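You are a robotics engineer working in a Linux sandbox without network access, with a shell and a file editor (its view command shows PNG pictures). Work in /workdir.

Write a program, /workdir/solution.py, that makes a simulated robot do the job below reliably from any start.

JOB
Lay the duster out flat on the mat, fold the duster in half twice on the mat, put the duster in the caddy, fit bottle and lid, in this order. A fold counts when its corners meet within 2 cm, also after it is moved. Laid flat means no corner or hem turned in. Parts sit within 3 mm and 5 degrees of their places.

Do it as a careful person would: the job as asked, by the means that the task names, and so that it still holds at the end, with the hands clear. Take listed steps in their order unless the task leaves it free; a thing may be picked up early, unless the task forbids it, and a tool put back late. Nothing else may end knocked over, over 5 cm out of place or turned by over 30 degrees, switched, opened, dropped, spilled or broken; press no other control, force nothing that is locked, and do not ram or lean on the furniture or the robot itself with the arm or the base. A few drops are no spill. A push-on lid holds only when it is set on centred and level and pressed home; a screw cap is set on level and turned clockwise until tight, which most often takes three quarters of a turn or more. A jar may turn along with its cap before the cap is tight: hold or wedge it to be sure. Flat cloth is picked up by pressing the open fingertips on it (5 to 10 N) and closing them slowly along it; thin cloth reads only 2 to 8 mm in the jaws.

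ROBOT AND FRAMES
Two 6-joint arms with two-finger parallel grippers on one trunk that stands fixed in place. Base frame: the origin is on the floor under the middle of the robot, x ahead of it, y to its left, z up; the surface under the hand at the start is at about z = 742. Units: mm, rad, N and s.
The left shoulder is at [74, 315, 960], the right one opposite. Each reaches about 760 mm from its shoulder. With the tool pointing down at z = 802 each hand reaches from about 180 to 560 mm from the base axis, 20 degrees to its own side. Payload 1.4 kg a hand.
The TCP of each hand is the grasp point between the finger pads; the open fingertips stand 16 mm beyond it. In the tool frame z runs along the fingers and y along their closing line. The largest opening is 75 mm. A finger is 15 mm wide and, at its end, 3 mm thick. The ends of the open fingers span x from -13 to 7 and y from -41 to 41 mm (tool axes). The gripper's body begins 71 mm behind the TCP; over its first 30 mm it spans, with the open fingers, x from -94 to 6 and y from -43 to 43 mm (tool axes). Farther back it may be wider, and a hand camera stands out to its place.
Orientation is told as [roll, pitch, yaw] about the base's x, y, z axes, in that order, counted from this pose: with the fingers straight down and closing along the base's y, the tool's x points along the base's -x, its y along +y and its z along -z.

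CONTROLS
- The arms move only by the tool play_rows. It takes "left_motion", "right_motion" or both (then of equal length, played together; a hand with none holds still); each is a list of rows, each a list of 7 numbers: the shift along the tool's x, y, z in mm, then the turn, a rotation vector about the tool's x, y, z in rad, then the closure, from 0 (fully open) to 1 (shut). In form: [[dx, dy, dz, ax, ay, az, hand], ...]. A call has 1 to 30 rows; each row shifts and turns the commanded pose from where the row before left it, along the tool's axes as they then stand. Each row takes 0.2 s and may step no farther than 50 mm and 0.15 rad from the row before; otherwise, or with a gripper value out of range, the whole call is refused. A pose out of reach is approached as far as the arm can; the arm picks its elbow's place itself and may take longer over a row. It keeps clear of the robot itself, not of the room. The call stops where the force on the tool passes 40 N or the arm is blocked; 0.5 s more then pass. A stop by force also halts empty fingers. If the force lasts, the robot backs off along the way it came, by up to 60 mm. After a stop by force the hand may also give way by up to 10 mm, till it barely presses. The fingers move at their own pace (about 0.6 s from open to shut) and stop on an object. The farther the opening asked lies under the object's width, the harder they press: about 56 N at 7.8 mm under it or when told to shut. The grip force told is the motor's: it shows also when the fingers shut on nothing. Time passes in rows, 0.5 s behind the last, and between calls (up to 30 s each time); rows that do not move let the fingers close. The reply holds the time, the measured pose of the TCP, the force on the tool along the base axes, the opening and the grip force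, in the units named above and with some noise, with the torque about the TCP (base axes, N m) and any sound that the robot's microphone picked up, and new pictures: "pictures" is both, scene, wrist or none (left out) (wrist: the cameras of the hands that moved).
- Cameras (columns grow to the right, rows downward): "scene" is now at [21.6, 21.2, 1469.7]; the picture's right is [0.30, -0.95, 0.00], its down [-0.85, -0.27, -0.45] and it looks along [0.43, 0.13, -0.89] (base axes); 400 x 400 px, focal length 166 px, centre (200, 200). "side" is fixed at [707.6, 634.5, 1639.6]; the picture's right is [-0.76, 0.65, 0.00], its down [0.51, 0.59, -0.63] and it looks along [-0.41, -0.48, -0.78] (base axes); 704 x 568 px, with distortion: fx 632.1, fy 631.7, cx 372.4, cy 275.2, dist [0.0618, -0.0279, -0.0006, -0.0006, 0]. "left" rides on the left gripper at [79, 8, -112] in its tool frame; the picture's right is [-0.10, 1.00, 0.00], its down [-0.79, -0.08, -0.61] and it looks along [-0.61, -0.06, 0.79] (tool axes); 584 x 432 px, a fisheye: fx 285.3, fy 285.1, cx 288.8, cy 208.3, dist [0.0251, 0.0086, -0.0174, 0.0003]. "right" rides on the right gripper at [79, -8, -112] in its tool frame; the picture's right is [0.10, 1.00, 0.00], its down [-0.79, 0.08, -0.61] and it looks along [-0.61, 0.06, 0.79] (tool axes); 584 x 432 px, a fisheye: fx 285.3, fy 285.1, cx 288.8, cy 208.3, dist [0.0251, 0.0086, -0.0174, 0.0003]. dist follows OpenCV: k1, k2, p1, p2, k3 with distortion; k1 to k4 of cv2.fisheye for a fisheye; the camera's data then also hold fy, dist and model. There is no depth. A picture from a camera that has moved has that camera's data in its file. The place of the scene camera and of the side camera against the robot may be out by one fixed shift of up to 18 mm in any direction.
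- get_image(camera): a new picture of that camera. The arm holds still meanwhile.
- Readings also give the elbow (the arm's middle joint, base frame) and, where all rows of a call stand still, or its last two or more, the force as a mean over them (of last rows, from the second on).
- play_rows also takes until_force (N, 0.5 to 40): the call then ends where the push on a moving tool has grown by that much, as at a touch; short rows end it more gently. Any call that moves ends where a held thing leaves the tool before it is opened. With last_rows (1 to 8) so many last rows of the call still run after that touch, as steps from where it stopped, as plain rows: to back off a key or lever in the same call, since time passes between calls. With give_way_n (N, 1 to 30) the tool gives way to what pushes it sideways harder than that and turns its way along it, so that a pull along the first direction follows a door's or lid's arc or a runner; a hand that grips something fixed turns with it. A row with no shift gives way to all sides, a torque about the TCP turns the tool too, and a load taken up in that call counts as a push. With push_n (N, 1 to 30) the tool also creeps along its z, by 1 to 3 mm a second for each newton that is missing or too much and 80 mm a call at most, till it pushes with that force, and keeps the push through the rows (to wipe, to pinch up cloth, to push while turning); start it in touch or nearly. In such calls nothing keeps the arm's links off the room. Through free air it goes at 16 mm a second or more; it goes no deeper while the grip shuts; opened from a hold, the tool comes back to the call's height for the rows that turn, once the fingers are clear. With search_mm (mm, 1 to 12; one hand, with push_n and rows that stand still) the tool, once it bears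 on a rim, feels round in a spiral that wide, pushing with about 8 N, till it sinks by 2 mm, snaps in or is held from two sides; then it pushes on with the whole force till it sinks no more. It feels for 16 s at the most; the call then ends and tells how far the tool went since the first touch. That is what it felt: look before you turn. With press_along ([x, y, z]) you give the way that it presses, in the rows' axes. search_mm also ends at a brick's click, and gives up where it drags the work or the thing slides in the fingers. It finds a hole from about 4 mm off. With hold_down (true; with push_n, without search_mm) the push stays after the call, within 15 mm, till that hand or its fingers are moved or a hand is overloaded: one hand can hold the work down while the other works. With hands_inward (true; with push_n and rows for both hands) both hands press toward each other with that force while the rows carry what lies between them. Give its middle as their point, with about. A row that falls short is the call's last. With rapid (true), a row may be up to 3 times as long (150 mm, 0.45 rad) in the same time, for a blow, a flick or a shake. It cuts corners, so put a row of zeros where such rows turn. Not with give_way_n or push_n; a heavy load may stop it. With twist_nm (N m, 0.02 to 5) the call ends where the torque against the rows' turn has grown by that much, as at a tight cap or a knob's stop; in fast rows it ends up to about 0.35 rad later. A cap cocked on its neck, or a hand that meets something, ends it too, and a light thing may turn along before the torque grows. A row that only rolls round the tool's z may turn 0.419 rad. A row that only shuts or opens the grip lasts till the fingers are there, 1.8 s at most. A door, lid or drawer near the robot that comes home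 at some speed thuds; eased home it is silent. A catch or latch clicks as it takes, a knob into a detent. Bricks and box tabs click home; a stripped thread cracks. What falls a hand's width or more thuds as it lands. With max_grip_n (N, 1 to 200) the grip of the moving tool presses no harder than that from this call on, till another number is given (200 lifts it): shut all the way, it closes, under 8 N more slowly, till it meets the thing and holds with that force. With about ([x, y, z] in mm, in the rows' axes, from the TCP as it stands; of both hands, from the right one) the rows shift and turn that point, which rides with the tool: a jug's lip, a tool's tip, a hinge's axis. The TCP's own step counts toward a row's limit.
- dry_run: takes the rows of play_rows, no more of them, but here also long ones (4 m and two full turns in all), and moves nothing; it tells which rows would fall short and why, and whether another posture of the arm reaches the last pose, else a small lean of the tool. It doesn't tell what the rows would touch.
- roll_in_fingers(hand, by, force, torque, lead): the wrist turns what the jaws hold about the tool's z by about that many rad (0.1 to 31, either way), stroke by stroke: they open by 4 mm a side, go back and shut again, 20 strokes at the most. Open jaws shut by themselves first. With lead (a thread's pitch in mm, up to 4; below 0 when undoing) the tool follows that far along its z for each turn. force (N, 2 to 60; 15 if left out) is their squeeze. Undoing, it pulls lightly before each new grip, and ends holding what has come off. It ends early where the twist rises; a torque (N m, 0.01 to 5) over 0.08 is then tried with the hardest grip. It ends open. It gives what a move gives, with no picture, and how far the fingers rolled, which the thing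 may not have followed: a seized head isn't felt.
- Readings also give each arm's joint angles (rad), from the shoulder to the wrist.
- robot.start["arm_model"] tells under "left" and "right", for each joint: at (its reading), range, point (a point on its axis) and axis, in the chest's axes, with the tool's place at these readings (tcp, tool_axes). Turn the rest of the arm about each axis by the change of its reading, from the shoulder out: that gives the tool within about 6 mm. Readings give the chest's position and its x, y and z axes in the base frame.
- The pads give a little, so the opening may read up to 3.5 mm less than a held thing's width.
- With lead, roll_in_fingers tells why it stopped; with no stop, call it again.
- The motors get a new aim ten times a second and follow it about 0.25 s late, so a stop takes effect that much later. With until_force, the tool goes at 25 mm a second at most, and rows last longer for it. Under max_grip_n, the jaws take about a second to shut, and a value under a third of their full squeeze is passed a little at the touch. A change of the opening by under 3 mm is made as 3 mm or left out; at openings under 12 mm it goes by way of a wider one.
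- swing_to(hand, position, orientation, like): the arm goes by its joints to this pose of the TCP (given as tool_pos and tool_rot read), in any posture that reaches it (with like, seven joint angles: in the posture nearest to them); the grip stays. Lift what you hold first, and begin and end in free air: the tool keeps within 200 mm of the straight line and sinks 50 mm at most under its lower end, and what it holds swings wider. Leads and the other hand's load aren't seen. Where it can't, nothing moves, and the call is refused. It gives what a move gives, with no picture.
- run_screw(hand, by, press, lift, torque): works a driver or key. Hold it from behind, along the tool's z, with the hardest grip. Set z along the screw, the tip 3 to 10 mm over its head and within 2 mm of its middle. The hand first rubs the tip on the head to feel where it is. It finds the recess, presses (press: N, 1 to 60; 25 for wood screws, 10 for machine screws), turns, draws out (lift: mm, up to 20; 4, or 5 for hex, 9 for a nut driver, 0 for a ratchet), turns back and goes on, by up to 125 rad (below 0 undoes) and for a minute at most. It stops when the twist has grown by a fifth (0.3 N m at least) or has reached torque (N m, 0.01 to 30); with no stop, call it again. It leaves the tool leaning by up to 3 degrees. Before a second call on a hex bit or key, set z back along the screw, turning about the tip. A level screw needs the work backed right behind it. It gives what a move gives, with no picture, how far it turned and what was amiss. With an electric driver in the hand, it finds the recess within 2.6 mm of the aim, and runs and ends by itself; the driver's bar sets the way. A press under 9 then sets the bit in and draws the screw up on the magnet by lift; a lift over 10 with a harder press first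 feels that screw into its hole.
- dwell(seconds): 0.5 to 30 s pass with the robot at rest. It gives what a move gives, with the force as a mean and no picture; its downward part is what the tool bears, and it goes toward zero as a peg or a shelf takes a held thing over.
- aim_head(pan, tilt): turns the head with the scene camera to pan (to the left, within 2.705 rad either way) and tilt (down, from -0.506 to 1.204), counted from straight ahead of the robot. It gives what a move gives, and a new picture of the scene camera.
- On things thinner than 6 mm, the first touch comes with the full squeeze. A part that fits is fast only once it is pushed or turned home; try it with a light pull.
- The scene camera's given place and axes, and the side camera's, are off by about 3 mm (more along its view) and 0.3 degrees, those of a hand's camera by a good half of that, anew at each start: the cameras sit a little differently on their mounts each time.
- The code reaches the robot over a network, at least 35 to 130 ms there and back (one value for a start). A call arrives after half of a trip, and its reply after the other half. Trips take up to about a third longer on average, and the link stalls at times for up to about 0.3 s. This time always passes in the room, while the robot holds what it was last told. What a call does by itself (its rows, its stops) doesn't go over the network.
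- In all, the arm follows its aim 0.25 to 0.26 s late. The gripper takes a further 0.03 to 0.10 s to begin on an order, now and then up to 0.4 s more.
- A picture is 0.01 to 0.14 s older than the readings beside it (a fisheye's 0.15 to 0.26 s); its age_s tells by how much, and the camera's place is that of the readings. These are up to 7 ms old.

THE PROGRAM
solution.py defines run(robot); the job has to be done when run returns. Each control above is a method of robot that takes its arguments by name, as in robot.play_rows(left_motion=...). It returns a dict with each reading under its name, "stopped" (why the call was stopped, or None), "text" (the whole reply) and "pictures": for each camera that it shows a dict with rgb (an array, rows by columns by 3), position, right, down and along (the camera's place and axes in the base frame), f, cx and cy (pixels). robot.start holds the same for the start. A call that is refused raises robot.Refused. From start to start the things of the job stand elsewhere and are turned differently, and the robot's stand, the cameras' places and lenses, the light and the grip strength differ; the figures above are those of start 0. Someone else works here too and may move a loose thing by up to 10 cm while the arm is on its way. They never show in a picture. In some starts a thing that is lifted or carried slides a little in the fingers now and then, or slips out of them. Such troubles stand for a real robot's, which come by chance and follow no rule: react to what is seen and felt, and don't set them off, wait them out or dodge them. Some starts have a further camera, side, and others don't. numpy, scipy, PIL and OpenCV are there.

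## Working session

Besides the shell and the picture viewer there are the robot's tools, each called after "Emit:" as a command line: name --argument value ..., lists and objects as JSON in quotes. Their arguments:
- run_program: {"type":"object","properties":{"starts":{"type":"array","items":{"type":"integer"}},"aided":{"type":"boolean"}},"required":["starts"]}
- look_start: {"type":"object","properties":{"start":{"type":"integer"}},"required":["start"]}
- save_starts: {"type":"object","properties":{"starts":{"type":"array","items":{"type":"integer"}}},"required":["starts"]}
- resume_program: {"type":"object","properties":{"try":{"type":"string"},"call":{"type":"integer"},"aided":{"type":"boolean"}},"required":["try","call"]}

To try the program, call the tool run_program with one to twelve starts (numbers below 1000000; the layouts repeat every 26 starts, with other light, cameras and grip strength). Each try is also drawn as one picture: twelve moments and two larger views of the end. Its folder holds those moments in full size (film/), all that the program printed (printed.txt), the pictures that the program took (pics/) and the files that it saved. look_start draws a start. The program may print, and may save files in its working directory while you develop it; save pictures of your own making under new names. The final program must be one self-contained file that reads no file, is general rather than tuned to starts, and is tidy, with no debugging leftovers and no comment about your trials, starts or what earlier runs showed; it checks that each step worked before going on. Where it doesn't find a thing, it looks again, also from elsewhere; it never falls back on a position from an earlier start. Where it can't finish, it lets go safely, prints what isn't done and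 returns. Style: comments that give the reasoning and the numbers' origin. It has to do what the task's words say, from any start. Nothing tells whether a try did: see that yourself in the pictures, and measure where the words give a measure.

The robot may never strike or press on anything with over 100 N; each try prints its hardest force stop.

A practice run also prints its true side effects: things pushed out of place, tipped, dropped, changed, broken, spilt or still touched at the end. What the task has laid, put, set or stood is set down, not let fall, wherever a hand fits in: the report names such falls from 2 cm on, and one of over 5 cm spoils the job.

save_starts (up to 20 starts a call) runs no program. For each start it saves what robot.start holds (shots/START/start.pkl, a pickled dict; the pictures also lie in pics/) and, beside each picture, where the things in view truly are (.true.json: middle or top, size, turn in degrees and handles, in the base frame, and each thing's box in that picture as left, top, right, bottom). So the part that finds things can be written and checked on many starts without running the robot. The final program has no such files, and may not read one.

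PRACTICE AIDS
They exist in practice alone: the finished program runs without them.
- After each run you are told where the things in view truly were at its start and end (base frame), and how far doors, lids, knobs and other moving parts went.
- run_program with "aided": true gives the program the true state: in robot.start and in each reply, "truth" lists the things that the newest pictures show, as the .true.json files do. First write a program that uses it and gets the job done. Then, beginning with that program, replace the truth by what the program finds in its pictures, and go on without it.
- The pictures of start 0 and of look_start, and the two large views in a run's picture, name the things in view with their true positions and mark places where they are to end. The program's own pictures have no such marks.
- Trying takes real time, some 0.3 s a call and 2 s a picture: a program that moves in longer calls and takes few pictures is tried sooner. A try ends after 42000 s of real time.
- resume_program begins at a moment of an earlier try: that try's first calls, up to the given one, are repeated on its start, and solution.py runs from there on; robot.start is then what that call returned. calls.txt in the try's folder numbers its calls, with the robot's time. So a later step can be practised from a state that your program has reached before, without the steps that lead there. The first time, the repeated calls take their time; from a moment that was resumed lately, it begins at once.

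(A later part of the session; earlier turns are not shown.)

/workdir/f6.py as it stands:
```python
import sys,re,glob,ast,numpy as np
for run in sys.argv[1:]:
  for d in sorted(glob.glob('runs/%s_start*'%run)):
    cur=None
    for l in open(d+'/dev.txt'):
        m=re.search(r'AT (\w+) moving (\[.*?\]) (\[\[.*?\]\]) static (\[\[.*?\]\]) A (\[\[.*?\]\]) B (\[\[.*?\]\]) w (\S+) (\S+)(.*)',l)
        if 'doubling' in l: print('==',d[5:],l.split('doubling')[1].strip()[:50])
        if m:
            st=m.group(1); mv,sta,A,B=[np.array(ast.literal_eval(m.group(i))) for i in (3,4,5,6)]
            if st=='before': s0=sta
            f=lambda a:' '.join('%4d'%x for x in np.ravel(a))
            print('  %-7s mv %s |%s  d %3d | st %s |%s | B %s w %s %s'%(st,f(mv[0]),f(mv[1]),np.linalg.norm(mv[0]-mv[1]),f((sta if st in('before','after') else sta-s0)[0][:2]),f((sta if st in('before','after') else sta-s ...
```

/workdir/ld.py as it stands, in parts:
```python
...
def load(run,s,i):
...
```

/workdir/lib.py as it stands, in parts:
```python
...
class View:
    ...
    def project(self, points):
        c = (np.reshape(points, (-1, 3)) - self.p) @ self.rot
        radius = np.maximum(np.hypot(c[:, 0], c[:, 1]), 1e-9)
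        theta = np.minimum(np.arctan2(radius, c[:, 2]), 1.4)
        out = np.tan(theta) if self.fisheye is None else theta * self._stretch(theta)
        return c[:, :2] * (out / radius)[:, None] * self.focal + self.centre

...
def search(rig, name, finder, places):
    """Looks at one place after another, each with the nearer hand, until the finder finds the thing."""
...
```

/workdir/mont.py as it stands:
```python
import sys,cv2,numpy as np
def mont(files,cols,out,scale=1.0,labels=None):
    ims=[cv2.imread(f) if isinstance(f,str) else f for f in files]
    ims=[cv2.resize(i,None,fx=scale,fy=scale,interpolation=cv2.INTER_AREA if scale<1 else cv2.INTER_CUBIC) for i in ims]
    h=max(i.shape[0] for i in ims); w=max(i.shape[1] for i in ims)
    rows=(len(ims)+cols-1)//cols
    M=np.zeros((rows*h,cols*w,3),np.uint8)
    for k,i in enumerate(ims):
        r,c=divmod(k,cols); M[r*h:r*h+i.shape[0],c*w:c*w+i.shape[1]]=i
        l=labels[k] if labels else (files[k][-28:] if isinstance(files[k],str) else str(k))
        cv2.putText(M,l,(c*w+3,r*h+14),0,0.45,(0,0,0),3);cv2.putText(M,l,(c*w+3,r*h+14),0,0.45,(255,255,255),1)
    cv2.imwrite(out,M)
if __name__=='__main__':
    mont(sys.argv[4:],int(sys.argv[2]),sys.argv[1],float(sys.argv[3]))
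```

```bash
cd /workdir; cat src/p03_arm.py
```

```text
# ----------------------------------------------------------------------------
# The arms: self-calibration on the mat, and moves that allow for friction
# ----------------------------------------------------------------------------

class Calibration:
    """Kalman filter for how an arm truly stands, given its readings.

    The readings are off by up to 6 degrees. Every hand picture that shows the
    mat's edges tells the camera's true pose, and so trains this model. All
    places in the program are thereby counted from the mat.

    Unknowns, as (mean, spread), from fits of this model to the arms:"""

    PRIOR = np.array(
        [(0, .015), (0, .02), (0, .02), (0, .05), (0, .05), (0, .06)]              # joint offsets, rad
        + [(.42, .15), (.08, .05), (.05, .05), (.07, .1), (.15, .1), (.12, .1)]    # twist per rad of lag
        + [(0, 1e-6), (.0008, .0005), (0, .0015), (.007, .004), (.008, .01), (.004, .01)]  # sag per N m
        + [(0, 1.5), (0, 1.5), (0, 4), (0, .003), (0, .003), (0, .003)]            # tool shift and turn
        + [(6, 14), (0, 14), (0, 5), (0, .008), (-.015, .008)])                    # base shift and lean
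    UNMODELLED = np.diag(np.square([0.8, 0.8, 0.6, 0.002, 0.002, 0.002]))          # what such fits leave

    def __init__(self, hand):
        self.hand = hand
        self.mean = self.PRIOR[:, 0].copy()
        self.cov = np.diag(self.PRIOR[:, 1] ** 2)

    def pose(self, q, lag):
        """The true TCP and tool axes, and how they change with the unknowns."""
        p, rot, points, axes = forward(self.hand, q)
        # Rough masses (kg) of the links and the hand; only the trend with posture matters.
        masses = [(1, points[1:3].mean(0), 1.2), (2, points[2:4].mean(0), 1.0),
                  (4, points[4], 0.85), (5, p - rot @ (30, 0, 95), 0.8)]
        load = 9.81e-3 * sum(m * (np.arange(6) <= link) * cross2(c - points, axes) for link, c, m in masses)
        m = self.mean
        p, rot, points, axes = forward(self.hand, q + m[:6] + m[6:12] * lag + m[12:18] * load)
        joints = np.vstack([np.cross(axes, p - points).T, axes.T])
        arm, lean = p + rot @ m[18:21] - points[0], turn([m[27], m[28], 0])
        base = np.vstack([np.c_[np.eye(3), np.cross(np.eye(3)[:2], arm).T], np.c_[np.zeros((3, 3)), np.eye(3)[:, :2]]])
        slope = np.hstack([joints, joints * lag, joints * load, np.kron(np.eye(2), rot), base])
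        return points[0] + m[24:27] + lean @ arm, lean @ rot @ turn(m[21:24]), slope

    def joints_for(self, p, rot):
        """The readings at which the tool truly has this pose. At an end stop it gives up 1 degree rather than 1 mm."""
        q, weights = np.clip(inverse(self.hand, p, rot)[0], JOINT_MIN, JOINT_MAX), np.repeat((1, 57), 3)
        for _ in range(6):
            true_p, true_rot, slope = self.pose(q, np.zeros(6))
            error = weights * np.r_[p - true_p, turn_vector(rot @ true_rot.T)]
            bounds = np.maximum(JOINT_MIN - q, -0.3), np.minimum(JOINT_MAX - q, 0.3)
            step = lsq_linear(weights[:, None] * slope[:, :6], error, bounds, method="bvls").x
            q = q + step
            if norm(step) < 0.002:
                break
        return q

    def correct(self, view, read, q, lag, mat):
        """Gives the view its true place, and the tool's as view.tool; learns from the mat's edges, if given."""
        p, rot, slope = self.pose(q, lag)
        offset, mount = read[1].T @ (view.p - read[0]), read[1].T @ view.rot
        rays = []
        if mat is not None:
            rays = view.rays(mat_border(view))
            rays = rays[np.abs(mat.outside(border_misfit(mat, MAT_Z, rays, p + rot @ offset, rot @ mount)[1])) < 90]
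        spread = slope @ self.cov @ slope.T + self.UNMODELLED
        whiten = np.linalg.cholesky(np.linalg.inv(spread)).T
        x, view.support = np.zeros(6), 0

        def misfit(x):
            tool = turn(x[3:]) @ rot
            return view.focal[0] * border_misfit(mat, MAT_Z, rays, p + x[:3] + tool @ offset, tool @ mount)[0]

        def slope_at(x):
            steps = np.diag([0.1] * 3 + [0.0003] * 3)
            return np.array([(misfit(x + s) - misfit(x - s)) / (2 * s.sum()) for s in steps]).T

        if len(rays) >= 30:
            # Neighbouring border points err together, so each counts as if good to 1 px only.
            first = np.clip(view.focal[0] * np.sqrt(np.trace(spread[3:, 3:])) + 2, 3, 25)
            for width in np.repeat(np.geomspace(first, 0.7, 5), 3):
                r, grad = misfit(x), slope_at(x)
                # What hides the mat gives false edges inside it, never outside.
                weight = 1 / (1 + (r / width / np.where(r > 0, 1 + width / 8, 1)) ** 2) ** 2 / max(width / 2, 1) ** 2
                info = grad.T @ (weight[:, None] * grad)
                pull = grad.T @ (weight * (grad @ x - r))
                x = np.linalg.solve(info + whiten.T @ whiten, pull)
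            r = misfit(x)
            support = int(np.sum(np.abs(r) < 0.8))
            if support >= max(25, 0.4 * len(r)) and np.mean(r > 2.5) < 0.08 and norm(whiten @ x) < 7:
                view.support = support
                gain = self.cov @ slope.T @ whiten.T @ whiten
                self.mean += gain @ x
                self.cov -= gain @ (spread - np.linalg.inv(info + whiten.T @ whiten)) @ gain.T
            else:
                x = np.zeros(6)
        view.tool = p + x[:3], turn(x[3:]) @ rot
        view.p, view.rot = view.tool[0] + view.tool[1] @ offset, view.tool[1] @ mount
        view.surprise = x


class Arm:
    # Friction leaves each joint about this far short of its command (readings against commands).
    FRICTION = np.array([0.005, 0.018, 0.016, 0.011, 0.010, 0.009])
    STIFFNESS = np.array([80.0, 80.0, 80.0, 10.0, 10.0, 10.0])   # N m / rad; agrees with the force readings

    def __init__(self, hand, reply):
        self.hand = hand
        self.calibration = Calibration(hand)
        self.closure = 0.0
        self.grip = None    # how it pinches the duster, while it does
        self.in_step = True     # whether the commanded pose is known exactly
        self.take(reply)
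        self.anchor()

    def take(self, reply):
        rot = Rotation.from_euler("xyz", reply[self.hand + "_tool_rot"]).as_matrix() @ FINGERS_DOWN
        self.read = np.array(reply[self.hand + "_tool_pos"], float), rot
        self.q = inverse(self.hand, *self.read)[0]
        self.width, self.joints = reply[self.hand + "_width"], list(reply[self.hand + "_joint angles"])
        self.squeeze = reply[self.hand + "_finger_force"]
        self.force = np.array(reply.get(self.hand + "_mean force", reply[self.hand + "_force"]), float)

    def anchor(self):
        """Takes the present readings for the commanded pose."""
        self.sent, self.aim, self.lead = self.read, self.q.copy(), np.zeros(6)
        self.goal = self.pose()
        self.stance = stance_of(*self.goal)

    def lag(self):
        return np.clip(self.q - inverse(self.hand, *self.sent)[0], -0.04, 0.04)

    def pose(self):
        return self.calibration.pose(self.q, self.lag())[:2]

    def tips(self):
        p, rot = self.pose()
        return p + rot @ (-3, 0, TIP)

    def command(self, q):
        """Joint command that brings the arm to q: it leads by the friction, the way each joint goes."""
        step = q - self.aim
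        moving = np.abs(step) > 0.0015
        self.lead = np.where(moving, np.sign(step) * self.FRICTION, self.lead)
        self.aim = np.where(moving, q, self.aim)
        return np.clip(q + self.lead, JOINT_MIN - 0.03, JOINT_MAX + 0.03)

    def pushing(self, pose, force, point=(-3, 0, TIP)):
        """Joint command for a pose in which a point of the tool bears on something: it bends the soft joints just so far."""
        self.goal, q = pose, self.calibration.joints_for(*pose)
        p, rot, points, axes = forward(self.hand, q)
        return self.command(q + np.cross(axes, p + rot @ point - points) @ force / 1000 / self.STIFFNESS)

    def row_to(self, q, closure):
        p, rot = forward(self.hand, q)[:2]
        row = [*(self.sent[1].T @ (p - self.sent[0])), *turn_vector(self.sent[1].T @ rot), closure]
        self.sent = p, rot
        return [float(v) for v in row]


def rest_stance(hand):
    """Up and out to the side, out of the other hand's way and of the head's view."""
    return Stance((280, 400 * SIDE[hand], 965), 0, 0.15)


def raised(hand, p, rot):
    """This pose moved up over everything on the table, and inward where the reach asks for it."""
    inward = -at(along(bearing(hand, p)), 0)
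    for back in range(0, 120, 15):
        higher = at(p, max(p[2], 915)) + back * inward
        if reaches(hand, higher, rot, spare=5, margin=0):
            return higher, rot
    return p, rot


def rows_needed(hand, q0, q1):
    """A row may go 50 mm and 0.15 rad at most; the fastest eighth of the move sets the pace.

    Shoulder and elbow lift the arm's weight, and fall behind if asked for more than 0.1 rad a row."""
    poses = [forward(hand, q)[:2] for q in np.linspace(q0, q1, 9)]
    pace = max(max(norm(p1 - p0) / 46, norm(turn_vector(rot0.T @ rot1)) / 0.138)
               for (p0, rot0), (p1, rot1) in zip(poses, poses[1:]))
    return max(1, int(np.ceil(8 * pace)), int(np.ceil((np.abs(q1 - q0) / (.14, .1, .1, .16, .16, .16)).max())))


def straight(starts, legs):
    """The hands' stances at each row on straight lines; each leg is ({hand: stance}, mm to a row)."""
    for goals, step in legs:
        # The yaw is counted from the arm's bearing, so it never passes the last joint's end stops.
        ends = {hand: [np.r_[s.tips, wrap(s.yaw - bearing(hand, s.tips)), s.pitch, s.roll] for s in (starts[hand], goal)]
                for hand, goal in goals.items()}
        count = int(np.ceil(max(max(norm((b - a)[:3]) / step, norm((b - a)[3:]) / 0.12, 1) for a, b in ends.values())))
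        for share in np.arange(1, count + 1) / count:
            between = {hand: a + share * (b - a) for hand, (a, b) in ends.items()}
            yield {hand: Stance(x[:3], x[3] + bearing(hand, x), *x[4:]) for hand, x in between.items()}
        starts = goals


class Rig:
    """Both arms and the cameras. Poses given to it are true ones: (TCP, tool axes)."""

    def __init__(self, robot):
        self.robot = robot
        self.arms = {hand: Arm(hand, robot.start) for hand in SIDE}
        self.mat = self.caddy = None
        self.floor = None   # the part of the mat that is clear of other things
        self.room = {}      # boxes to keep out of, by name, as (footprint, top)
        self.chance = np.random.default_rng(0)      # so that no second look is from just the same place

    def take(self, reply):
        for arm in self.arms.values():
            arm.take(reply)
        return reply

    def angles(self, hand):
        return inverse(hand, *self.arms[hand].goal)[0]

    def room_gap(self, hand, q):
        """How clear one arm is of the table, the boxes and the robot's body."""
        shape = balls(hand, q)
        gaps = [body_gap(hand, q), (shape[1:, 2] - shape[1:, 3]).min() - MAT_Z]
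        for square, top in self.room.values():
            gaps.append((np.hypot(square.distance(shape), np.maximum(shape[:, 2] - top, 0)) - shape[:, 3]).min())
        return min(gaps)

    def arms_gap(self, angles):
        """How clear the arms are of each other with these hands at these joint angles, and the other as it stands.

        The robot refuses a row by its own readings, so those must be clear too; 12 mm are for the commands' lead."""
        angles = {hand: angles[hand] if hand in angles else self.angles(hand) for hand in SIDE}
        least = gap(*(balls(hand, q) for hand, q in angles.items()))
        if least < 60:
            errors = {hand: arm.calibration.mean for hand, arm in self.arms.items()}
            least = min(least + 6, gap(*(balls(hand, q - errors[hand][:6]) - np.r_[errors[hand][24:27], 0]
                                         for hand, q in angles.items())))
        return least - 12

    def clearance(self, angles):
        return min(self.arms_gap(angles), *(self.room_gap(hand, q) for hand, q in angles.items()))

    def stance_gap(self, *steps):
        """The least clearance in mm over these {hand: stance}."""
        return min(self.clearance(angles_of(poses_of(stances))) for stances in steps)

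    def kept_apart(self, stances):
        """Where the arms would meet, these hands lean away from each other until they don't."""
        left, right = (stances.get(hand, arm.stance).tips for hand, arm in self.arms.items())
        inward, best = unit(unit((right - left)[:2]) + (0, -1)), (-np.inf, stances)
        for lean in np.arange(0, 0.9, 0.04):
            leant = {hand: stance.swung(SIDE[hand] * lean * inward) for hand, stance in stances.items()}
            best = max(best, (self.arms_gap(angles_of(poses_of(leant))), leant), key=lambda b: b[0])
            if best[0] >= 0:
                break
        return best[1]

    def play(self, commands, still=0, **options):
        """Plays joint commands, given for each hand as a list of (angles, closure)."""
        steps = {hand: [] for hand in commands}
        last = {hand: inverse(hand, *self.arms[hand].sent)[0] for hand in commands}
        for step in zip(*commands.values()):
            parts = 1 if options.get("rapid") else max(rows_needed(hand, last[hand], q) for hand, (q, _) in zip(commands, step))
            for hand, (q, closure) in zip(commands, step):
                steps[hand] += [(between, closure) for between in np.linspace(last[hand], q, parts + 1)[1:]]
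                last[hand], self.arms[hand].closure = q, closure
        for hand in commands:
            steps[hand] += [(last[hand], self.arms[hand].closure)] * still
        count = max(map(len, steps.values()))
        for first in range(0, count, 30):
            before = {hand: self.arms[hand].sent for hand in commands}
            rows = {hand + "_motion": [self.arms[hand].row_to(*step) for step in steps[hand][first:first + 30]]
                    for hand in commands}
            try:
                reply = self.take(self.robot.play_rows(**rows, **options))
            except self.robot.Refused as refusal:
                for hand, sent in before.items():
                    self.arms[hand].anchor()
                    self.arms[hand].sent = sent
                raise Knocked(str(refusal))
            # A row that falls short ends the call as well, but is told under a name of its own.
            stopped = reply["stopped"] or next((str(reply[name]) for name in reply if "out of reach" in name), None)
            if not stopped:
                continue
            say('SHORT', [reply[n] for n in reply if 'out of reach' in n], 'gap', self.arms_gap({h: a.q + a.calibration.mean[:6] for h, a in self.arms.items()}), [np.round(a.q, 3).tolist() for a in self.arms.values()]) #DEV
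            for arm in self.arms.values():     # after a stop the robot commands the pose that it measures
                arm.sent, arm.in_step = arm.read if arm.hand in commands else arm.sent, False
            # Cloth that shifts between closing jaws stops a call too; the caller checks its grip. A near miss does no harm either.
            row, short = re.search(r"row (\d+)", stopped), re.search(r"short by ([\d.]+) mm and ([\d.]+) rad", stopped)
            near_miss = not reply["stopped"] and short and float(short[1]) <= 10 and float(short[2]) <= 0.1
            if not near_miss and ("left the tool" not in stopped or any(self.arms[hand].grip is None for hand in commands)):
                for hand in commands:
                    self.arms[hand].anchor()
                raise Knocked(stopped)
            done = first + (int(row[1]) if row else 30)
            if done < count or not near_miss:
                self.play({hand: steps[hand][min(done, count - 1):] for hand in commands}, **options)
            return

    def fall_into_step(self, hand):
        """Rows only shift the commanded pose. After a call was cut short, this tells the robot the pose itself."""
        arm = self.arms[hand]
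        angles = Rotation.from_matrix(arm.sent[1] @ FINGERS_DOWN).as_euler("xyz")
        try:
            before = arm.read[0] #DEV
            self.take(self.robot.swing_to(hand=hand, position=arm.sent[0].tolist(), orientation=angles.tolist(), like=arm.joints))
            say('INSTEP', hand, arm.read[0] - before) #DEV
            arm.in_step = True
        except self.robot.Refused as refusal:
            print("swing_to:", refusal)

    def follow(self, path, still=0, **options):
        """Goes by the joints through a list of {hand: pose}, a row or more to each."""
        commands = {}
        for hand, goal in path[-1].items():
            arm = self.arms[hand]
            commands[hand] = [(arm.command(arm.calibration.joints_for(*poses[hand])), arm.closure) for poses in path]
            arm.goal = goal
        self.play(commands, still, **options)

    def parted(self, poses):
        """Poses a little way off, to which these hands get with the arms drawing apart from the start."""
        start = angles_of(poses)

        def moved(hand, outward, up):
            q = inverse(hand, poses[hand][0] + up * UP, poses[hand][1])[0]
            return q - (outward, 0, 0, 0, 0, 0)

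        def merit(end):
            steps = [{hand: start[hand] + share * (q - start[hand]) for hand, q in end.items()} for share in (0.1, 0.4, 1)]
            room = min(0, *(self.room_gap(hand, q) for step in steps for hand, q in step.items()))
            return np.dot([self.arms_gap(step) for step in steps], (6, 1, 0.3)) + 8 * room

        ways = [[moved(hand, outward, up) for outward in (0, 0.2) for up in (0, 40) if up or not outward or p[2] > 790]
                for hand, (p, _) in poses.items()]
        best = max((dict(zip(poses, ends)) for ends in product(*ways)), key=merit)
        return {hand: forward(hand, q)[:2] for hand, q in best.items()}

    def swing(self, goals, still=0):
        """By the joints to these poses or stances, round about if the straight way is not clear."""
        poses = {hand: goal.pose(hand) if isinstance(goal, Stance) else goal for hand, goal in goals.items()}
        now, first = {hand: self.arms[hand].goal for hand in goals}, []

        def aside(where):
            return {hand: stance_of(*pose).moved((0, 55 * SIDE[hand], 45)).pose(hand) for hand, pose in where.items()}

        def least_gap(route):
            stops = [np.array([*angles_of(stop).values()]) for stop in [now] + route + [poses]]
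            return min(self.clearance(dict(zip(poses, q))) for a, b in zip(stops, stops[1:]) for q in np.linspace(a, b, 12))

        if self.arms_gap({}) < -5:  # from so near, the robot lets the arms only part
            now = self.parted(now)
            first = [now]
        rest = {hand: rest_stance(hand).pose(hand) for hand in goals}
        risen, above = ({hand: raised(hand, *where[hand]) for hand in goals} for where in (now, poses))
        routes = [[], [above], [risen], [risen, above], [aside(poses)], [aside(now)], [aside(now), aside(poses)],
                  [risen, aside(above), aside(poses)], [aside(now), aside(risen), aside(above), aside(poses)]]
        routes += [[risen, {**risen, hand: above[hand]}, above] for hand in goals]
        routes += [[aside(risen), rest, {**rest, hand: aside(above)[hand]}, aside(above)] for hand in goals]
        enough = min(5, *(self.clearance(angles_of(end)) - 3 for end in (now, poses)))
        route = next((route for route in routes if least_gap(route) >= enough), None)
        if route is None:
            route = max(routes, key=least_gap)
            say('tight swing', least_gap(route), enough) #DEV
            if least_gap(route) < min(enough - 5, -18):   # more than the balls and boxes have to spare
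                raise Failed("no clear way for the arm")
        for hand, goal in goals.items():
            self.arms[hand].stance = goal if isinstance(goal, Stance) else stance_of(*goal)
        self.follow(first + route + [poses], still)
        for hand in goals:
            if not self.arms[hand].in_step:
                self.fall_into_step(hand)
                self.follow([{hand: poses[hand]}], still)

    def line(self, *legs, still=0, **options):
        """Straight from stance to stance; each leg is ({hand: stance}, mm to a row)."""
        steps = [self.kept_apart(stances) for stances in straight({hand: arm.stance for hand, arm in self.arms.items()}, legs)]
        for hand, stance in steps[-1].items():
            self.arms[hand].stance = stance
        self.follow([poses_of(stances) for stances in steps], still, **options)

    def shifted(self, hands, shift):
        return {hand: self.arms[hand].stance.moved(shift) for hand in hands}

    def press(self, hands, force, still=1):
        """Leans the fingertips on what is under them."""
        self.play({hand: [(self.arms[hand].pushing(self.arms[hand].goal, -share * force * UP), self.arms[hand].closure)
                          for share in (0.5, 1)] for hand in hands}, still)

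    def rub(self, shifts, widths, force, rows, still=1):
        """Slides the hands by these shifts with a downward force, while the jaws go to these openings."""
        commands = {}
        for hand, shift in shifts.items():
            arm = self.arms[hand]
            closures = np.linspace(arm.closure, 1 - widths[hand] / OPENING, rows + 1)[1:]
            # Small steps under 12 mm would go by way of a wider opening, so that part is one step.
            closures[:-1] = np.minimum(closures[:-1], 0.8)
            start, step, commands[hand] = arm.stance, arm.grip.step * (closures[-1] > 0.9), []
            for row, closure in enumerate(closures, 1):
                arm.stance = start.moved(shift * row / rows)
                if step:
                    arm.stance.roll = np.arcsin(step / max(OPENING * (1 - closure), 10 + 1.5 * abs(step)))
                # A row that only works the jaws may last 1.8 s; with a hair of roll it lasts 0.2 s.
                hair = (0, 0, 0, 0, 0, 0.002 * ((rows - row) % 2))
                commands[hand].append((arm.pushing(arm.stance.pose(hand), -force * UP) + hair, float(closure)))
        self.play(commands, still)

    def slide(self, legs, force, friction, exact=False):
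        """Drags the fingertips along with a downward force; each leg is a shift for each hand.

        The soft wrists would trail by 2 cm, so the commands also allow for this share of the force as friction.
        With `exact`, the readings tell how far they have got, and they go on until they are there."""
        arms = {hand: self.arms[hand] for hand in legs[0]}
        ends = {hand: arm.tips()[:2] + sum(leg[hand] for leg in legs) for hand, arm in arms.items()}
        ways = [{hand: unit(shift) for hand, shift in leg.items()} for leg in legs]
        for _ in range(4 if exact else 1):
            commands = {hand: [] for hand in arms}
            for shifts, way in zip(legs, ways):
                rows = max(int(np.ceil(max(map(norm, shifts.values())) / 7)), 1)
                for hand, arm in arms.items():
                    for _ in range(rows):
                        arm.stance = arm.stance.moved(at(shifts[hand] / rows, 0))
                        commands[hand].append((arm.pushing(arm.stance.pose(hand), force * at(friction * way[hand], -1)), arm.closure))
            self.play(commands, still=1)
            legs, ways = [{hand: ends[hand] - arm.tips()[:2] for hand, arm in arms.items()}], ways[-1:]
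            say('slid', *[x for hand, arm in arms.items() for x in (hand, 'lacking', legs[0][hand], 'z', float(arm.tips()[2]), 'F', arm.force)]) #DEV
            if max(legs[0][hand] @ ways[0][hand] for hand in arms) < 2:
                break
        for arm in arms.values():   # else they would go on as the force lets up
            arm.stance = Stance(at(arm.tips(), arm.stance.tips[2]), arm.stance.yaw, arm.stance.pitch, arm.stance.roll)

    def settle(self, hands, within=2.0, tries=3):
        """Takes out what friction has left between each hand and its goal."""
        for _ in range(tries):
            commands = {}
            for hand in hands:
                arm = self.arms[hand]
                p, rot = arm.pose()
                if norm(p - arm.goal[0]) + 100 * norm(turn_vector(rot @ arm.goal[1].T)) <= within + 0.5:
                    continue
                error = arm.calibration.joints_for(*arm.goal) - arm.calibration.joints_for(p, rot)
                lead, way = inverse(hand, *arm.sent)[0] - arm.q, np.sign(error)
                # A joint that is pushed the right way already needs the rest of the way on top;
                # one that must turn back needs its friction the other way as well.
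                moving = np.abs(error) > np.array([1, 1, 1, 2, 2, 4]) * 0.001
                arm.lead = np.where(moving, way * np.maximum(way * lead, 0.85 * Arm.FRICTION), lead)
                arm.aim = arm.q + error * moving
                commands[hand] = [(arm.aim + arm.lead, arm.closure)]
            if not commands:
                return
            self.play(commands, still=1)

    def grip(self, widths, still=0, **options):
        """Moves the jaws to these openings; the row lasts until they are there."""
        self.play({hand: [(inverse(hand, *self.arms[hand].sent)[0], 1 - width / OPENING)]
                   for hand, width in widths.items()}, still, **options)

    def look(self, hand, learn=True):
        """A picture from a hand at rest, with its true place. learn=False leaves the calibration alone."""
        arm = self.arms[hand]
        for _ in range(4):
            view = View(self.robot.get_image(camera=hand)["pictures"][hand])
            # A picture is older than its given place, so it is of use only if the arm had come to rest.
            if norm(view.p - arm.read[0] - arm.read[1] @ hand_camera(hand)[0]) < 2.5:
                break
            say('stale', norm(view.p - arm.read[0] - arm.read[1] @ hand_camera(hand)[0])) #DEV
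            self.take(self.robot.dwell(seconds=0.5))
        arm.calibration.correct(view, arm.read, arm.q, arm.lag(), self.mat if learn else None)
        rows, cols = view.rgb.shape[:2]
        covered = behind_gripper(np.stack(np.meshgrid(np.arange(cols), np.arange(rows)), -1), arm.width).astype(np.uint8)
        for *centre, radius in balls(OTHER[hand], self.angles(OTHER[hand])):
            size = view.focal[0] * (radius + 15) / max(norm(centre - view.p), 100)
            cv2.circle(covered, tuple(int(x) for x in view.project(centre)[0]), int(size), 1, -1)
        view.covered = covered > 0
        return view
```

```bash
cd /workdir; cat pv.py; python3 f6.py 046 049 | grep -E "==|before|slid|shut|top|after" | cut -c1-120 | head -120
```

```text
import sys,glob,re
from ld import *
# pv.py run cols s,s regex : views whose label matches, cropped about the duster
run,cols,starts,pat=sys.argv[1],int(sys.argv[2]),sys.argv[3].split(','),sys.argv[4]
after=sys.argv[5] if len(sys.argv)>5 else None; N=int(sys.argv[6]) if len(sys.argv)>6 else 99; SZ=int(sys.argv[7]) if len(sys.argv)>7 else 300
ims=[];labs=[]
for s in starts:
    s,_,occ=s.partition(':'); occ=int(occ or 0); on=after is None; n=0
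    for l in open(f'runs/{run}_start{s}/dev.txt'):
        if not on and re.search(after,l): on=occ==0; occ-=1
        m=re.search(r'\] view (\d+) (\S+) (\w*)',l)
        if not(on and m and re.search(pat,m[2]+' '+m[3])) or n>=N: continue
        n+=1; i=int(m[1]); v=load(run,s,i); uv=v.project(v.C)
        c=v.project(np.array(v.truth['duster']['centre'])+v.off)[0]
        H=int(v.focal[0]*175/norm(np.array(v.truth['duster']['centre'])+v.off-v.p)); H=min(H,200)
        if 'side' not in v.label and 'scene' not in v.label: c=np.clip(c,(H,H),(584-H,432-H))
        k=SZ/2/H; im=cv2.resize(cv2.getRectSubPix(v.rgb[:,:,::-1].copy(),(2*H,2*H),tuple(map(float,c))),None,fx=k,fy=k,interpolation=cv2.INTER_CUBIC); uv=(uv-c+H)*k
        im=cv2.resize(im,(SZ,SZ))
        for j,p in enumerate(uv): cv2.putText(im,str(j),tuple(int(np.clip(x,-99,999))+d for x,d in zip(p,(-4,4))),0,.4,(0,0,255),1)
        ims.append(im); labs.append(f'{s} {i} {v.label} {getattr(v,"hand","")}')
    while len(ims)%cols and N<99: ims.append(np.zeros((SZ,SZ,3),np.uint8)); labs.append('')
mont(ims,cols,'v/a.png',1.0,labs)
== 046_start50 right cost 2.04 lean (0.9, 0, 0.55) origin [607.2 
  before  mv    0    4    5 |   3    4    1  d   5 | st  298    2 | 302    1 | B   42  -36   65 w 56.30 
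  slid    mv   10   -5   16 |   6    7    8  d  14 | st   -4   -3 |  -4   -2 | B   23   25   18 w 14.30 
  shut    mv   11   -6   14 |   7    5    8  d  13 | st  -13   -7 | -16   -7 | B   21   26   18 w 2.40 
  top     mv  161    0  132 | 158   -1  119  d  13 | st  -15   -8 | -17   -7 | B  158   26  113 w 2.40 
  after   mv  306    2    2 | 289   -3   10  d  19 | st  284   -6 | 285   -6 | B  167   37  182 w 0.00 
```

```bash
cd /workdir; python3 pv.py 050 6 82,84,77,80 'near|take_hems|_side|perform' 'doubling' 12 300; ls runs | sed 's/_start.*//' | uniq -c | tail -30 | tr '\n' ' '
```

```text
      1 021       1 022       1 023       1 024       1 025       1 026       1 027       1 028       1 029       1 030       1 031       1 032       1 033       1 034       1 035       1 036       1 037       1 038       1 039       1 040       1 041       1 042       1 043       1 044       1 045       1 046      12 047       1 048       1 049      12 050 
```

View /workdir/v/a.png

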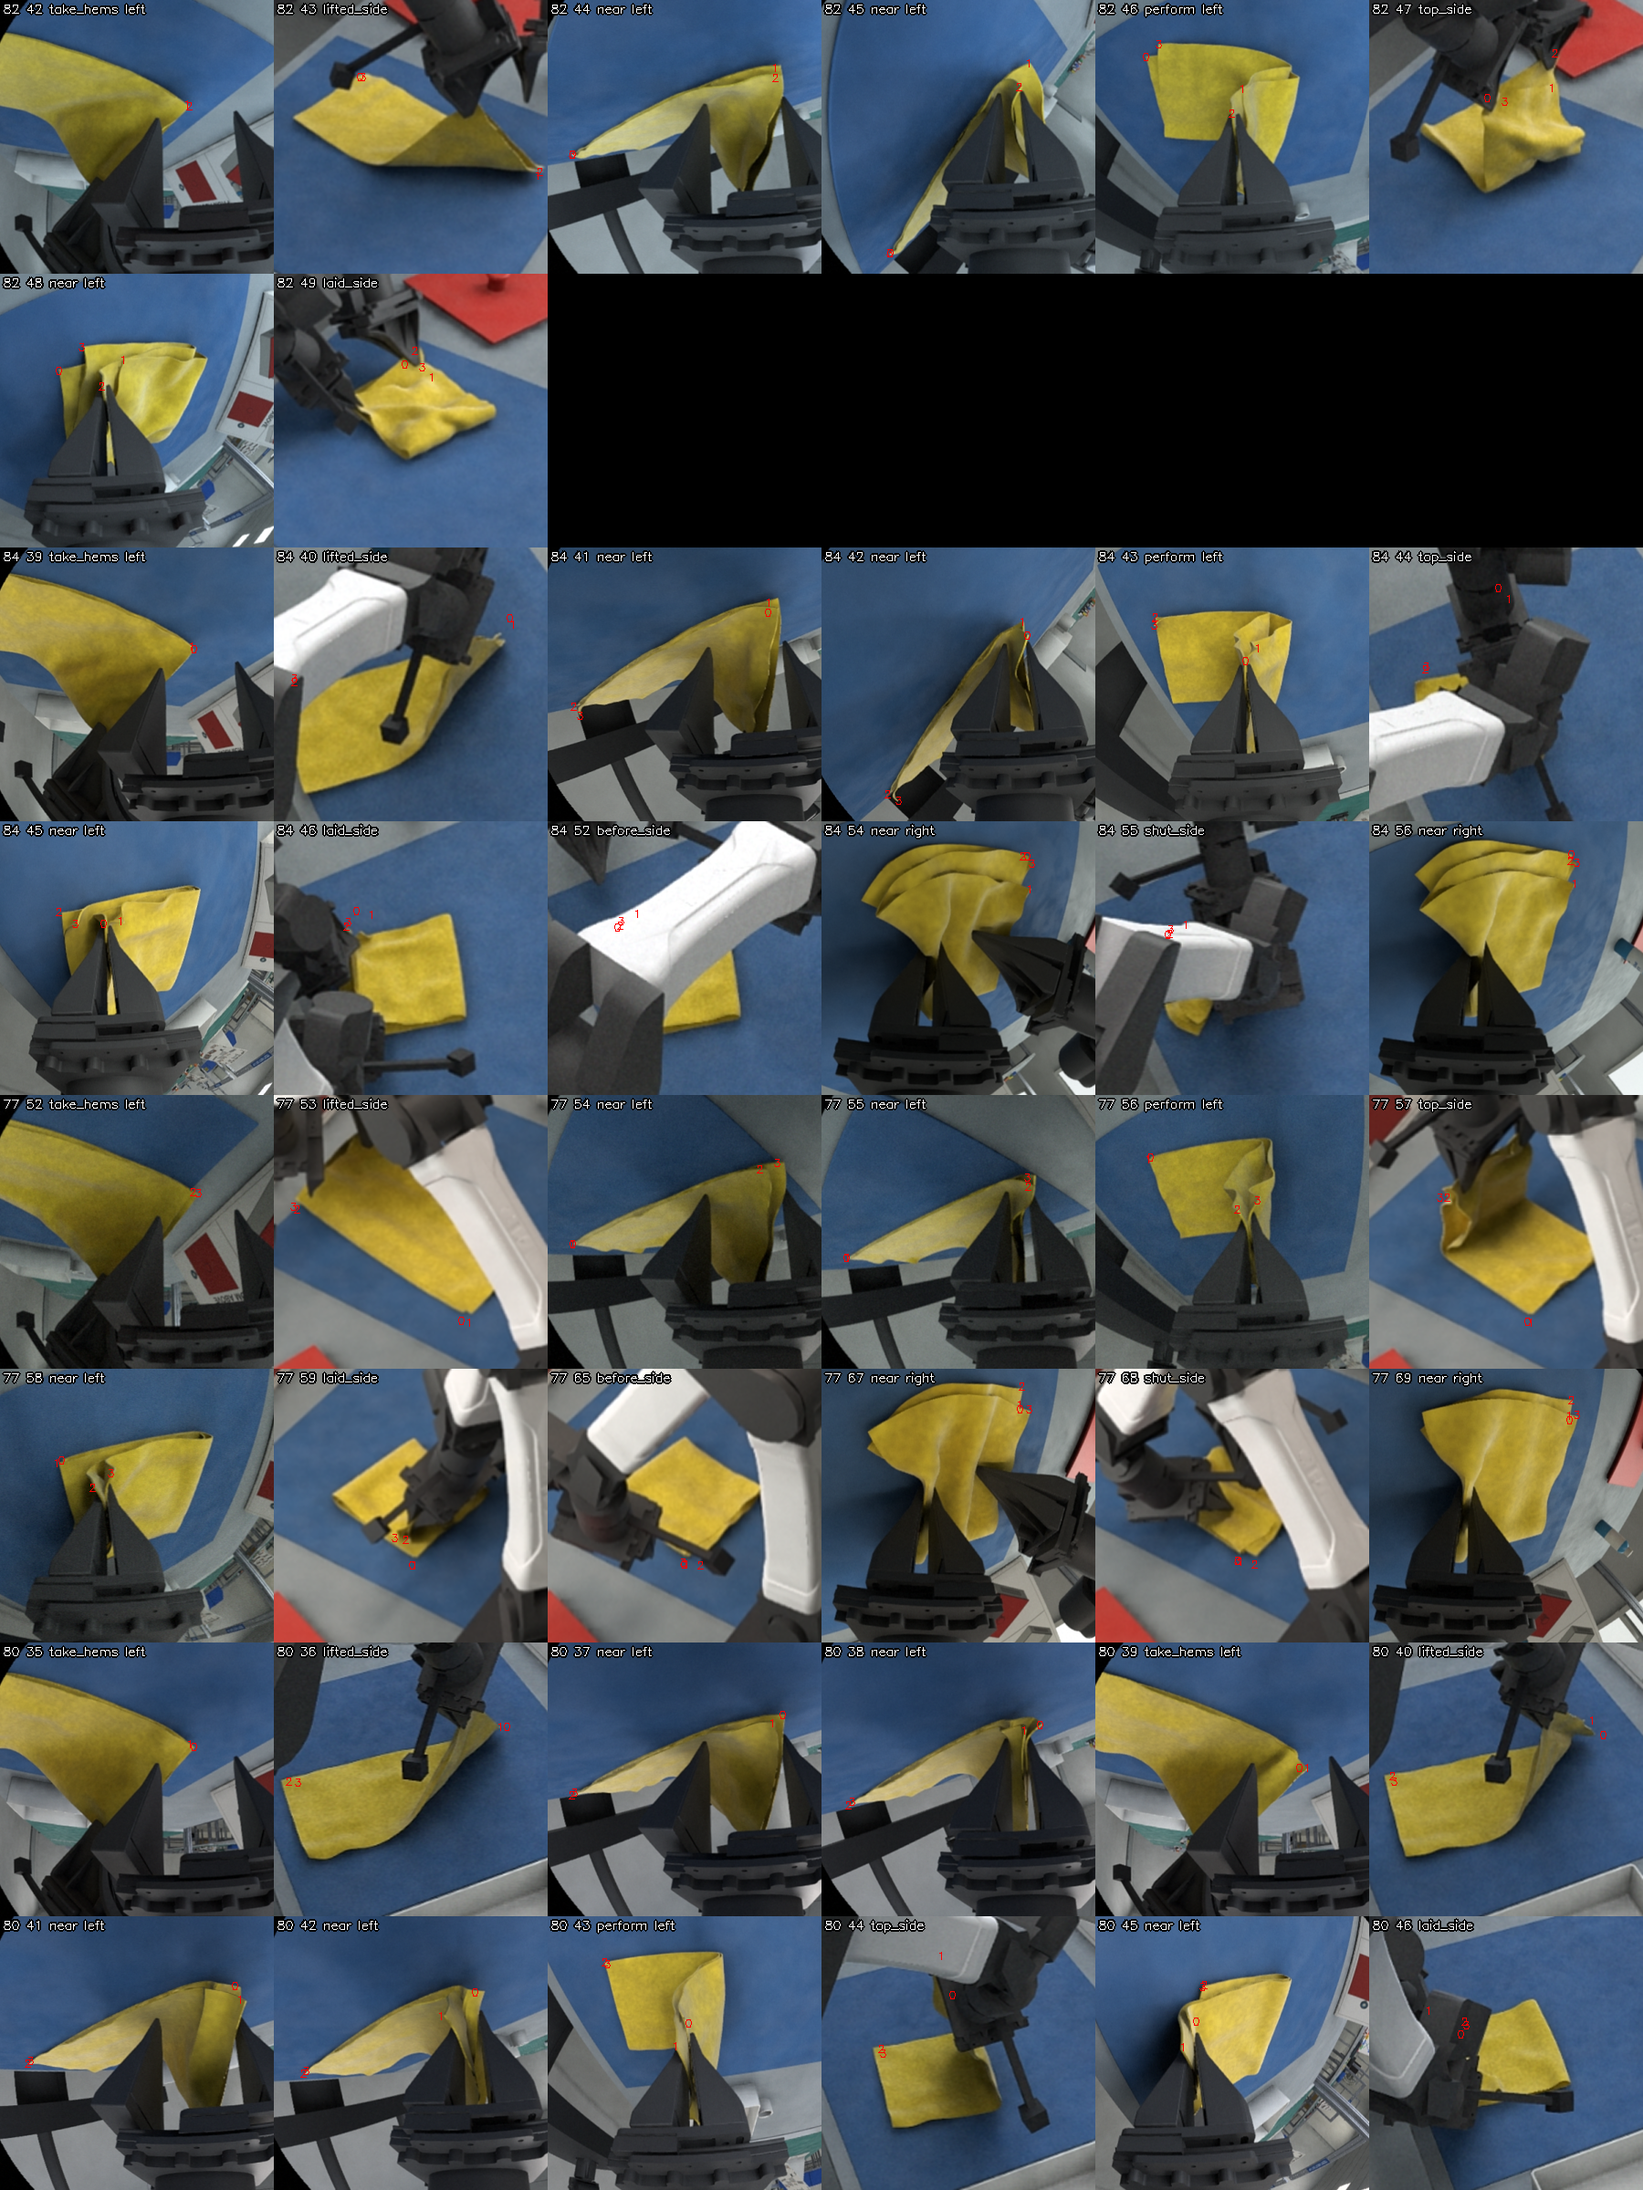

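```bash
cd /workdir; cat > t90.py <<'E'
import sys,re
from ld import *
run=sys.argv[1]; ims=[];labs=[]
for s in sys.argv[2].split(','):
    last=None; n=0
    for l in open(f'runs/{run}_start{s}/dev.txt'):
        m=re.search(r'\] view (\d+) (\S+) (\w*)',l)
        if m: last=int(m[1])
        m=re.search(r'AT (astride|slid)',l)
        if m and n<2:
            n+=1; v=load(run,s,last); im=v.rgb[40:300,170:430,::-1].astype(float); im=np.clip((im/255)**0.7*255,0,255).astype(np.uint8)
            k=1.55; im=cv2.resize(im,None,fx=k,fy=k,interpolation=cv2.INTER_CUBIC); uv=(v.project(v.C)-(170,40))*k
            for j,p in enumerate(uv): cv2.circle(im,tuple(int(np.clip(x,-99,999)) for x in p),2,(0,0,255),-1); cv2.putText(im,str(j),tuple(int(np.clip(x,-99,999))+d for x,d in zip(p,(4,-4))),0,.4,(0,0,255),1)
            ims.append(im); labs.append(f'{s} {last} {m[1]}')
mont(ims,4,'v/a.png',1.0,labs)
E
python3 t90.py 050 74,75,77,78,79,82,84,85
```

```text
(no output)
```

View /workdir/v/a.png

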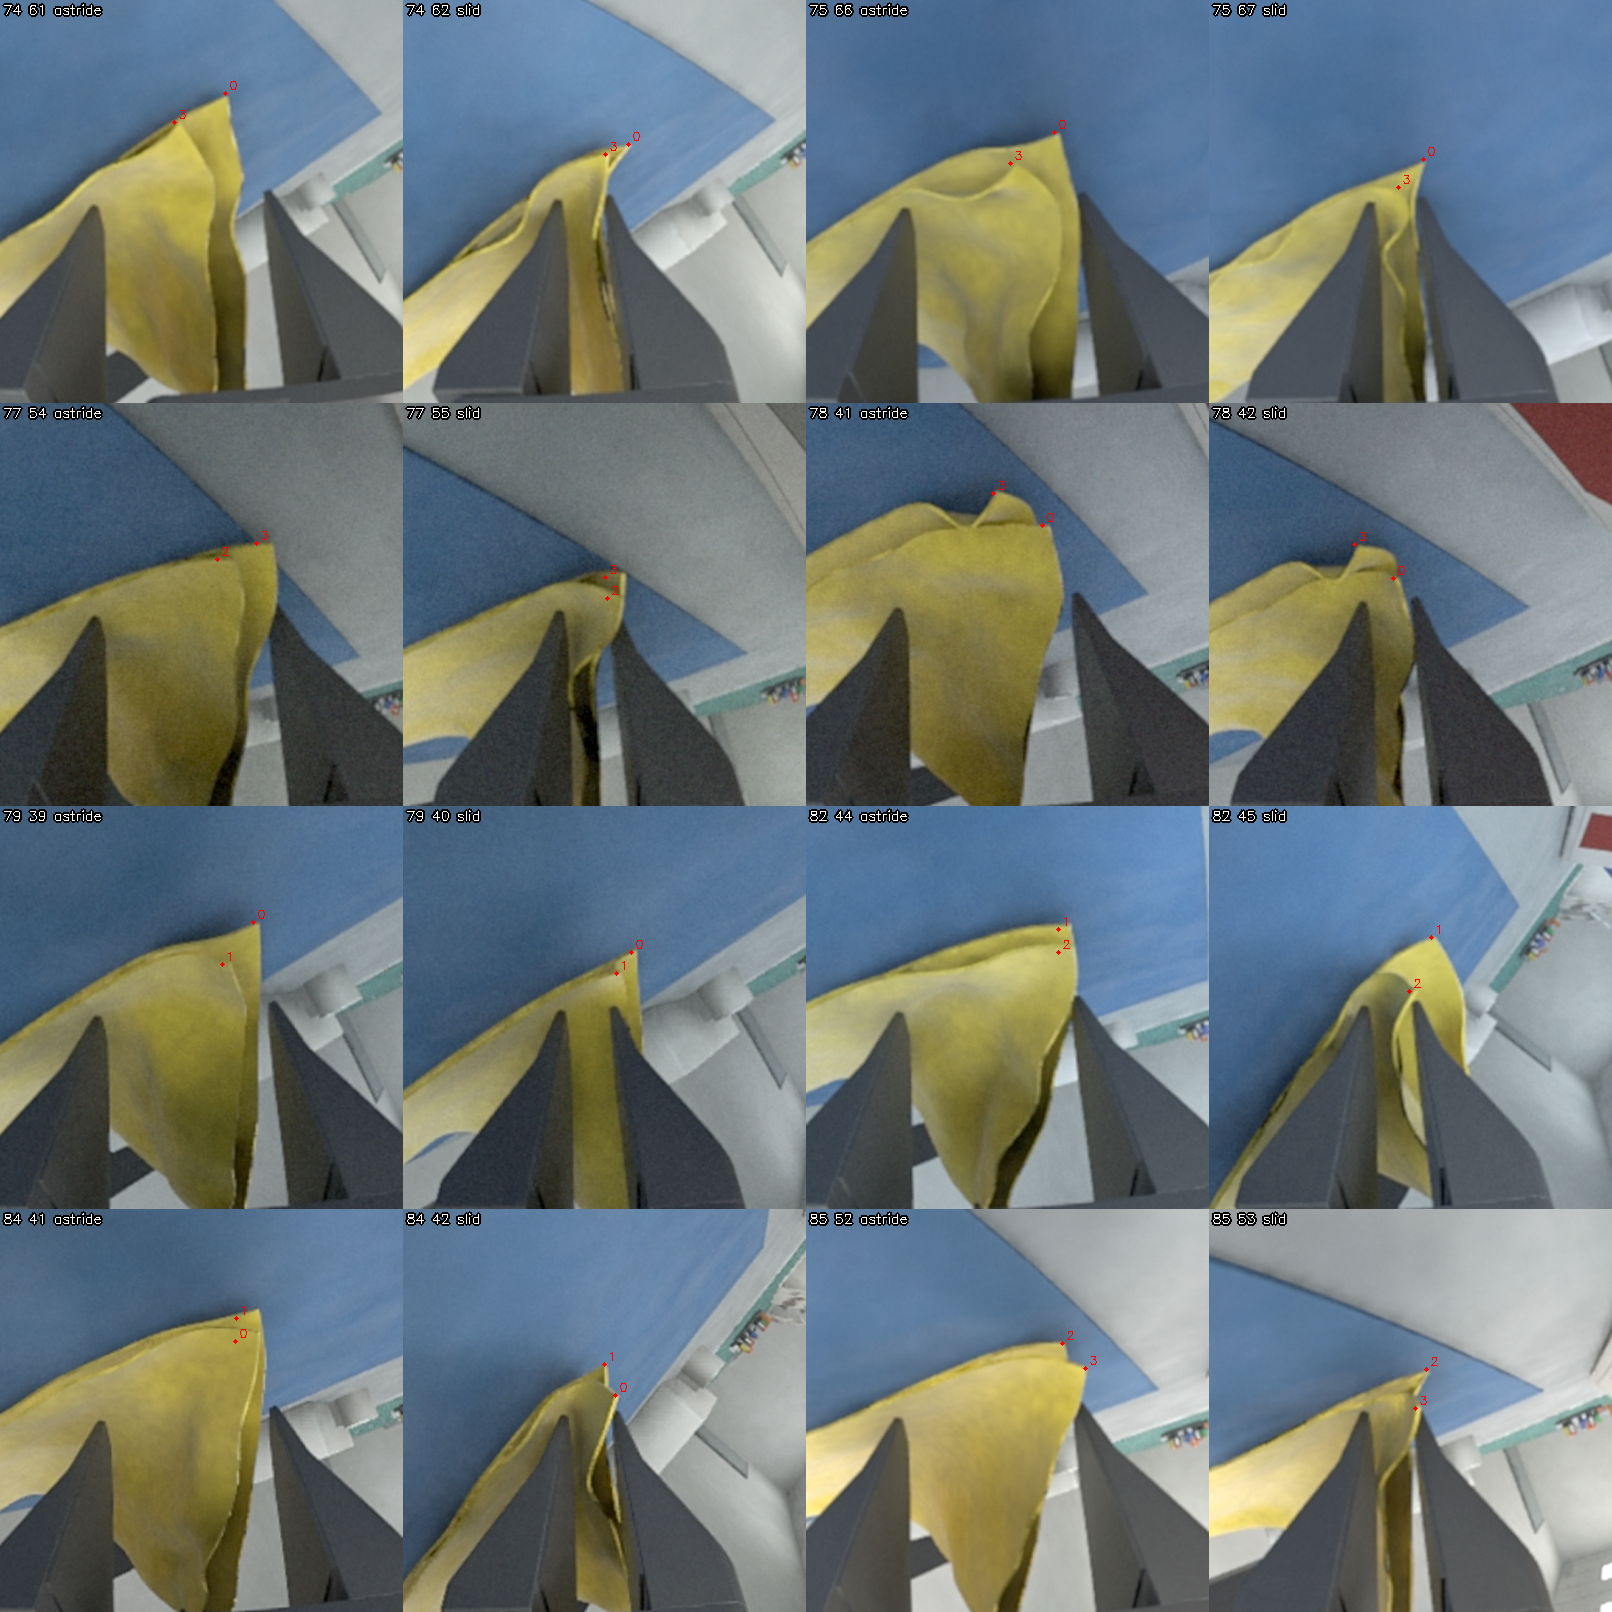

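```bash
cd /workdir; for r in 030 031 032 033 034 035 036 037 038 039 040 041 042 043 044 045 046 047; do for d in runs/${r}_start*; do grep -hE "AT (lifted|shut|after)" $d/dev.txt | sed -E "s/.*AT (\w+) moving \[.*\] (\[\[.*\]\]) static (\[\[.*\]\]) A (\[\[.*\]\]) B (\[\[[^]]*\]\]) w (\S+) (\S+).*/${d:5:3}_${d: -2} \1 \2 st \3 A \4 B \5 \7/" | tr -d ',' | sed 's/\] \[/|/g; s/\[//g; s/\]//g' | awk '{printf "%s ;  ", $0} /after/{print ""}' | sed -E 's/ ;  [0-9_]+ / ; /g; s/(after.*) A .*/\1/; s/(lifted [^s]*) st [^A]*(A [^B]*)B[^;]*/\1 \2/g'; done; done | cut -c1-260
```

```text
031_50 lifted 1 4 7|4 6 13 A 74 82 82 ; lifted 1 4 7|4 6 14 A 74 81 82 ;  032_50 lifted 1 4 13|5 5 17 A 76 75 98 ; lifted -1 13 5|7 9 14 A 78 74 99 ;  033_50 lifted 3 3 12|6 4 17 A 76 74 100 ; after 269 -4 18|280 -1 7 st 290 1 1|290 -1 5
034_50 lifted 1 4 12|5 6 17 A 75 75 98 ; after 269 17 19|288 14 9 st 294 3 1|296 2 5
035_50 lifted 9 -2 19|18 -7 23 A 96 56 102 ; shut 11 -2 18|21 -5 18 st 294 -2 4|297 4 1 A 95 55 103 B 40 30 27 2.40 ;  036_50 lifted 9 -1 28|25 -12 30 A 91 62 113 ; shut 18 0 19|47 -5 18 st 297 3 1|298 1 4 A 92 62 113 B 32 19 25 1.80 ; after 281 2 8|233 66 3 s
037_50 lifted 4 1 14|8 1 19 A 76 75 100 ; shut 2 14 9|14 4 10 st 297 2 1|298 -1 5 A 76 73 101 B 23 24 13 2.40 ; after 277 -4 14|293 0 6 st 292 0 1|293 -2 4
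046_50 lifted 6 1 18|6 5 12 A 76 73 97 ; shut 11 -6 14|7 5 8 st 285 -5 5|286 -6 2 A 75 71 101 B 21 26 18 2.40 ; after 306 2 2|289 -3 10 st 284 -6 4|285 -6 1
047_62 lifted 2 9 12|7 5 3 A 75 70 97 ; shut 10 -1 15|23 5 1 st 291 11 4|304 2 1 A 76 69 98 B 26 26 14 2.30 ; after 317 6 3|286 -3 11 st 290 10 3|303 1 1
047_63 lifted 8 1 18|19 -1 20 A 76 74 98 ; shut 9 -1 13|27 -8 18 st 283 -4 4|281 -8 10 A 76 72 99 B 23 27 17 2.30 ; after 284 -9 17|294 -3 1 st 281 -6 4|281 -8 6
047_65 lifted 1 4 16|8 4 18 A 75 74 101 ; shut 20 1 13|21 -7 10 st 288 -1 1|287 -3 3 A 74 72 101 B 23 23 15 3.40 ;  047_66 lifted 3 -1 19|9 1 9 A 77 74 97 ; shut 14 -12 21|4 3 13 st 279 -7 1|296 5 1 A 75 72 100 B 22 23 17 2.50 ; after 319 17 1|297 9 14 st 279 
047_67 lifted 9 30 10|15 59 5 A 74 71 103 ; shut 21 24 6|13 86 3 st 268 -3 2|275 -3 1 A 73 68 106 B 40 42 23 10.10 ; after 303 11 2|147 66 15 st 269 -4 2|276 -3 1
047_69 lifted 11 2 24|7 6 11 A 75 75 97 ; shut 10 2 12|16 8 8 st 285 5 19|302 2 1 A 74 72 101 B 28 29 11 2.40 ;  047_70 lifted -2 8 10|11 9 21 A 75 76 97 ; shut 2 15 11|14 2 9 st 279 17 4|297 2 2 A 75 74 98 B 22 20 14 2.40 ; after 279 6 18|294 11 5 st 274 16 3
047_72 lifted 3 12 7|7 8 4 A 74 71 99 ; shut 20 -4 10|16 5 8 st 287 2 14|298 7 3 A 74 71 100 B 26 27 16 2.80 ; after 318 15 11|299 9 6 st 289 1 8|298 7 1
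047_73 lifted -1 4 11|3 9 16 A 75 73 98 ; shut 3 6 14|14 -7 19 st 287 2 1|287 -3 1 A 77 70 101 B 24 25 14 2.50 ;  
```

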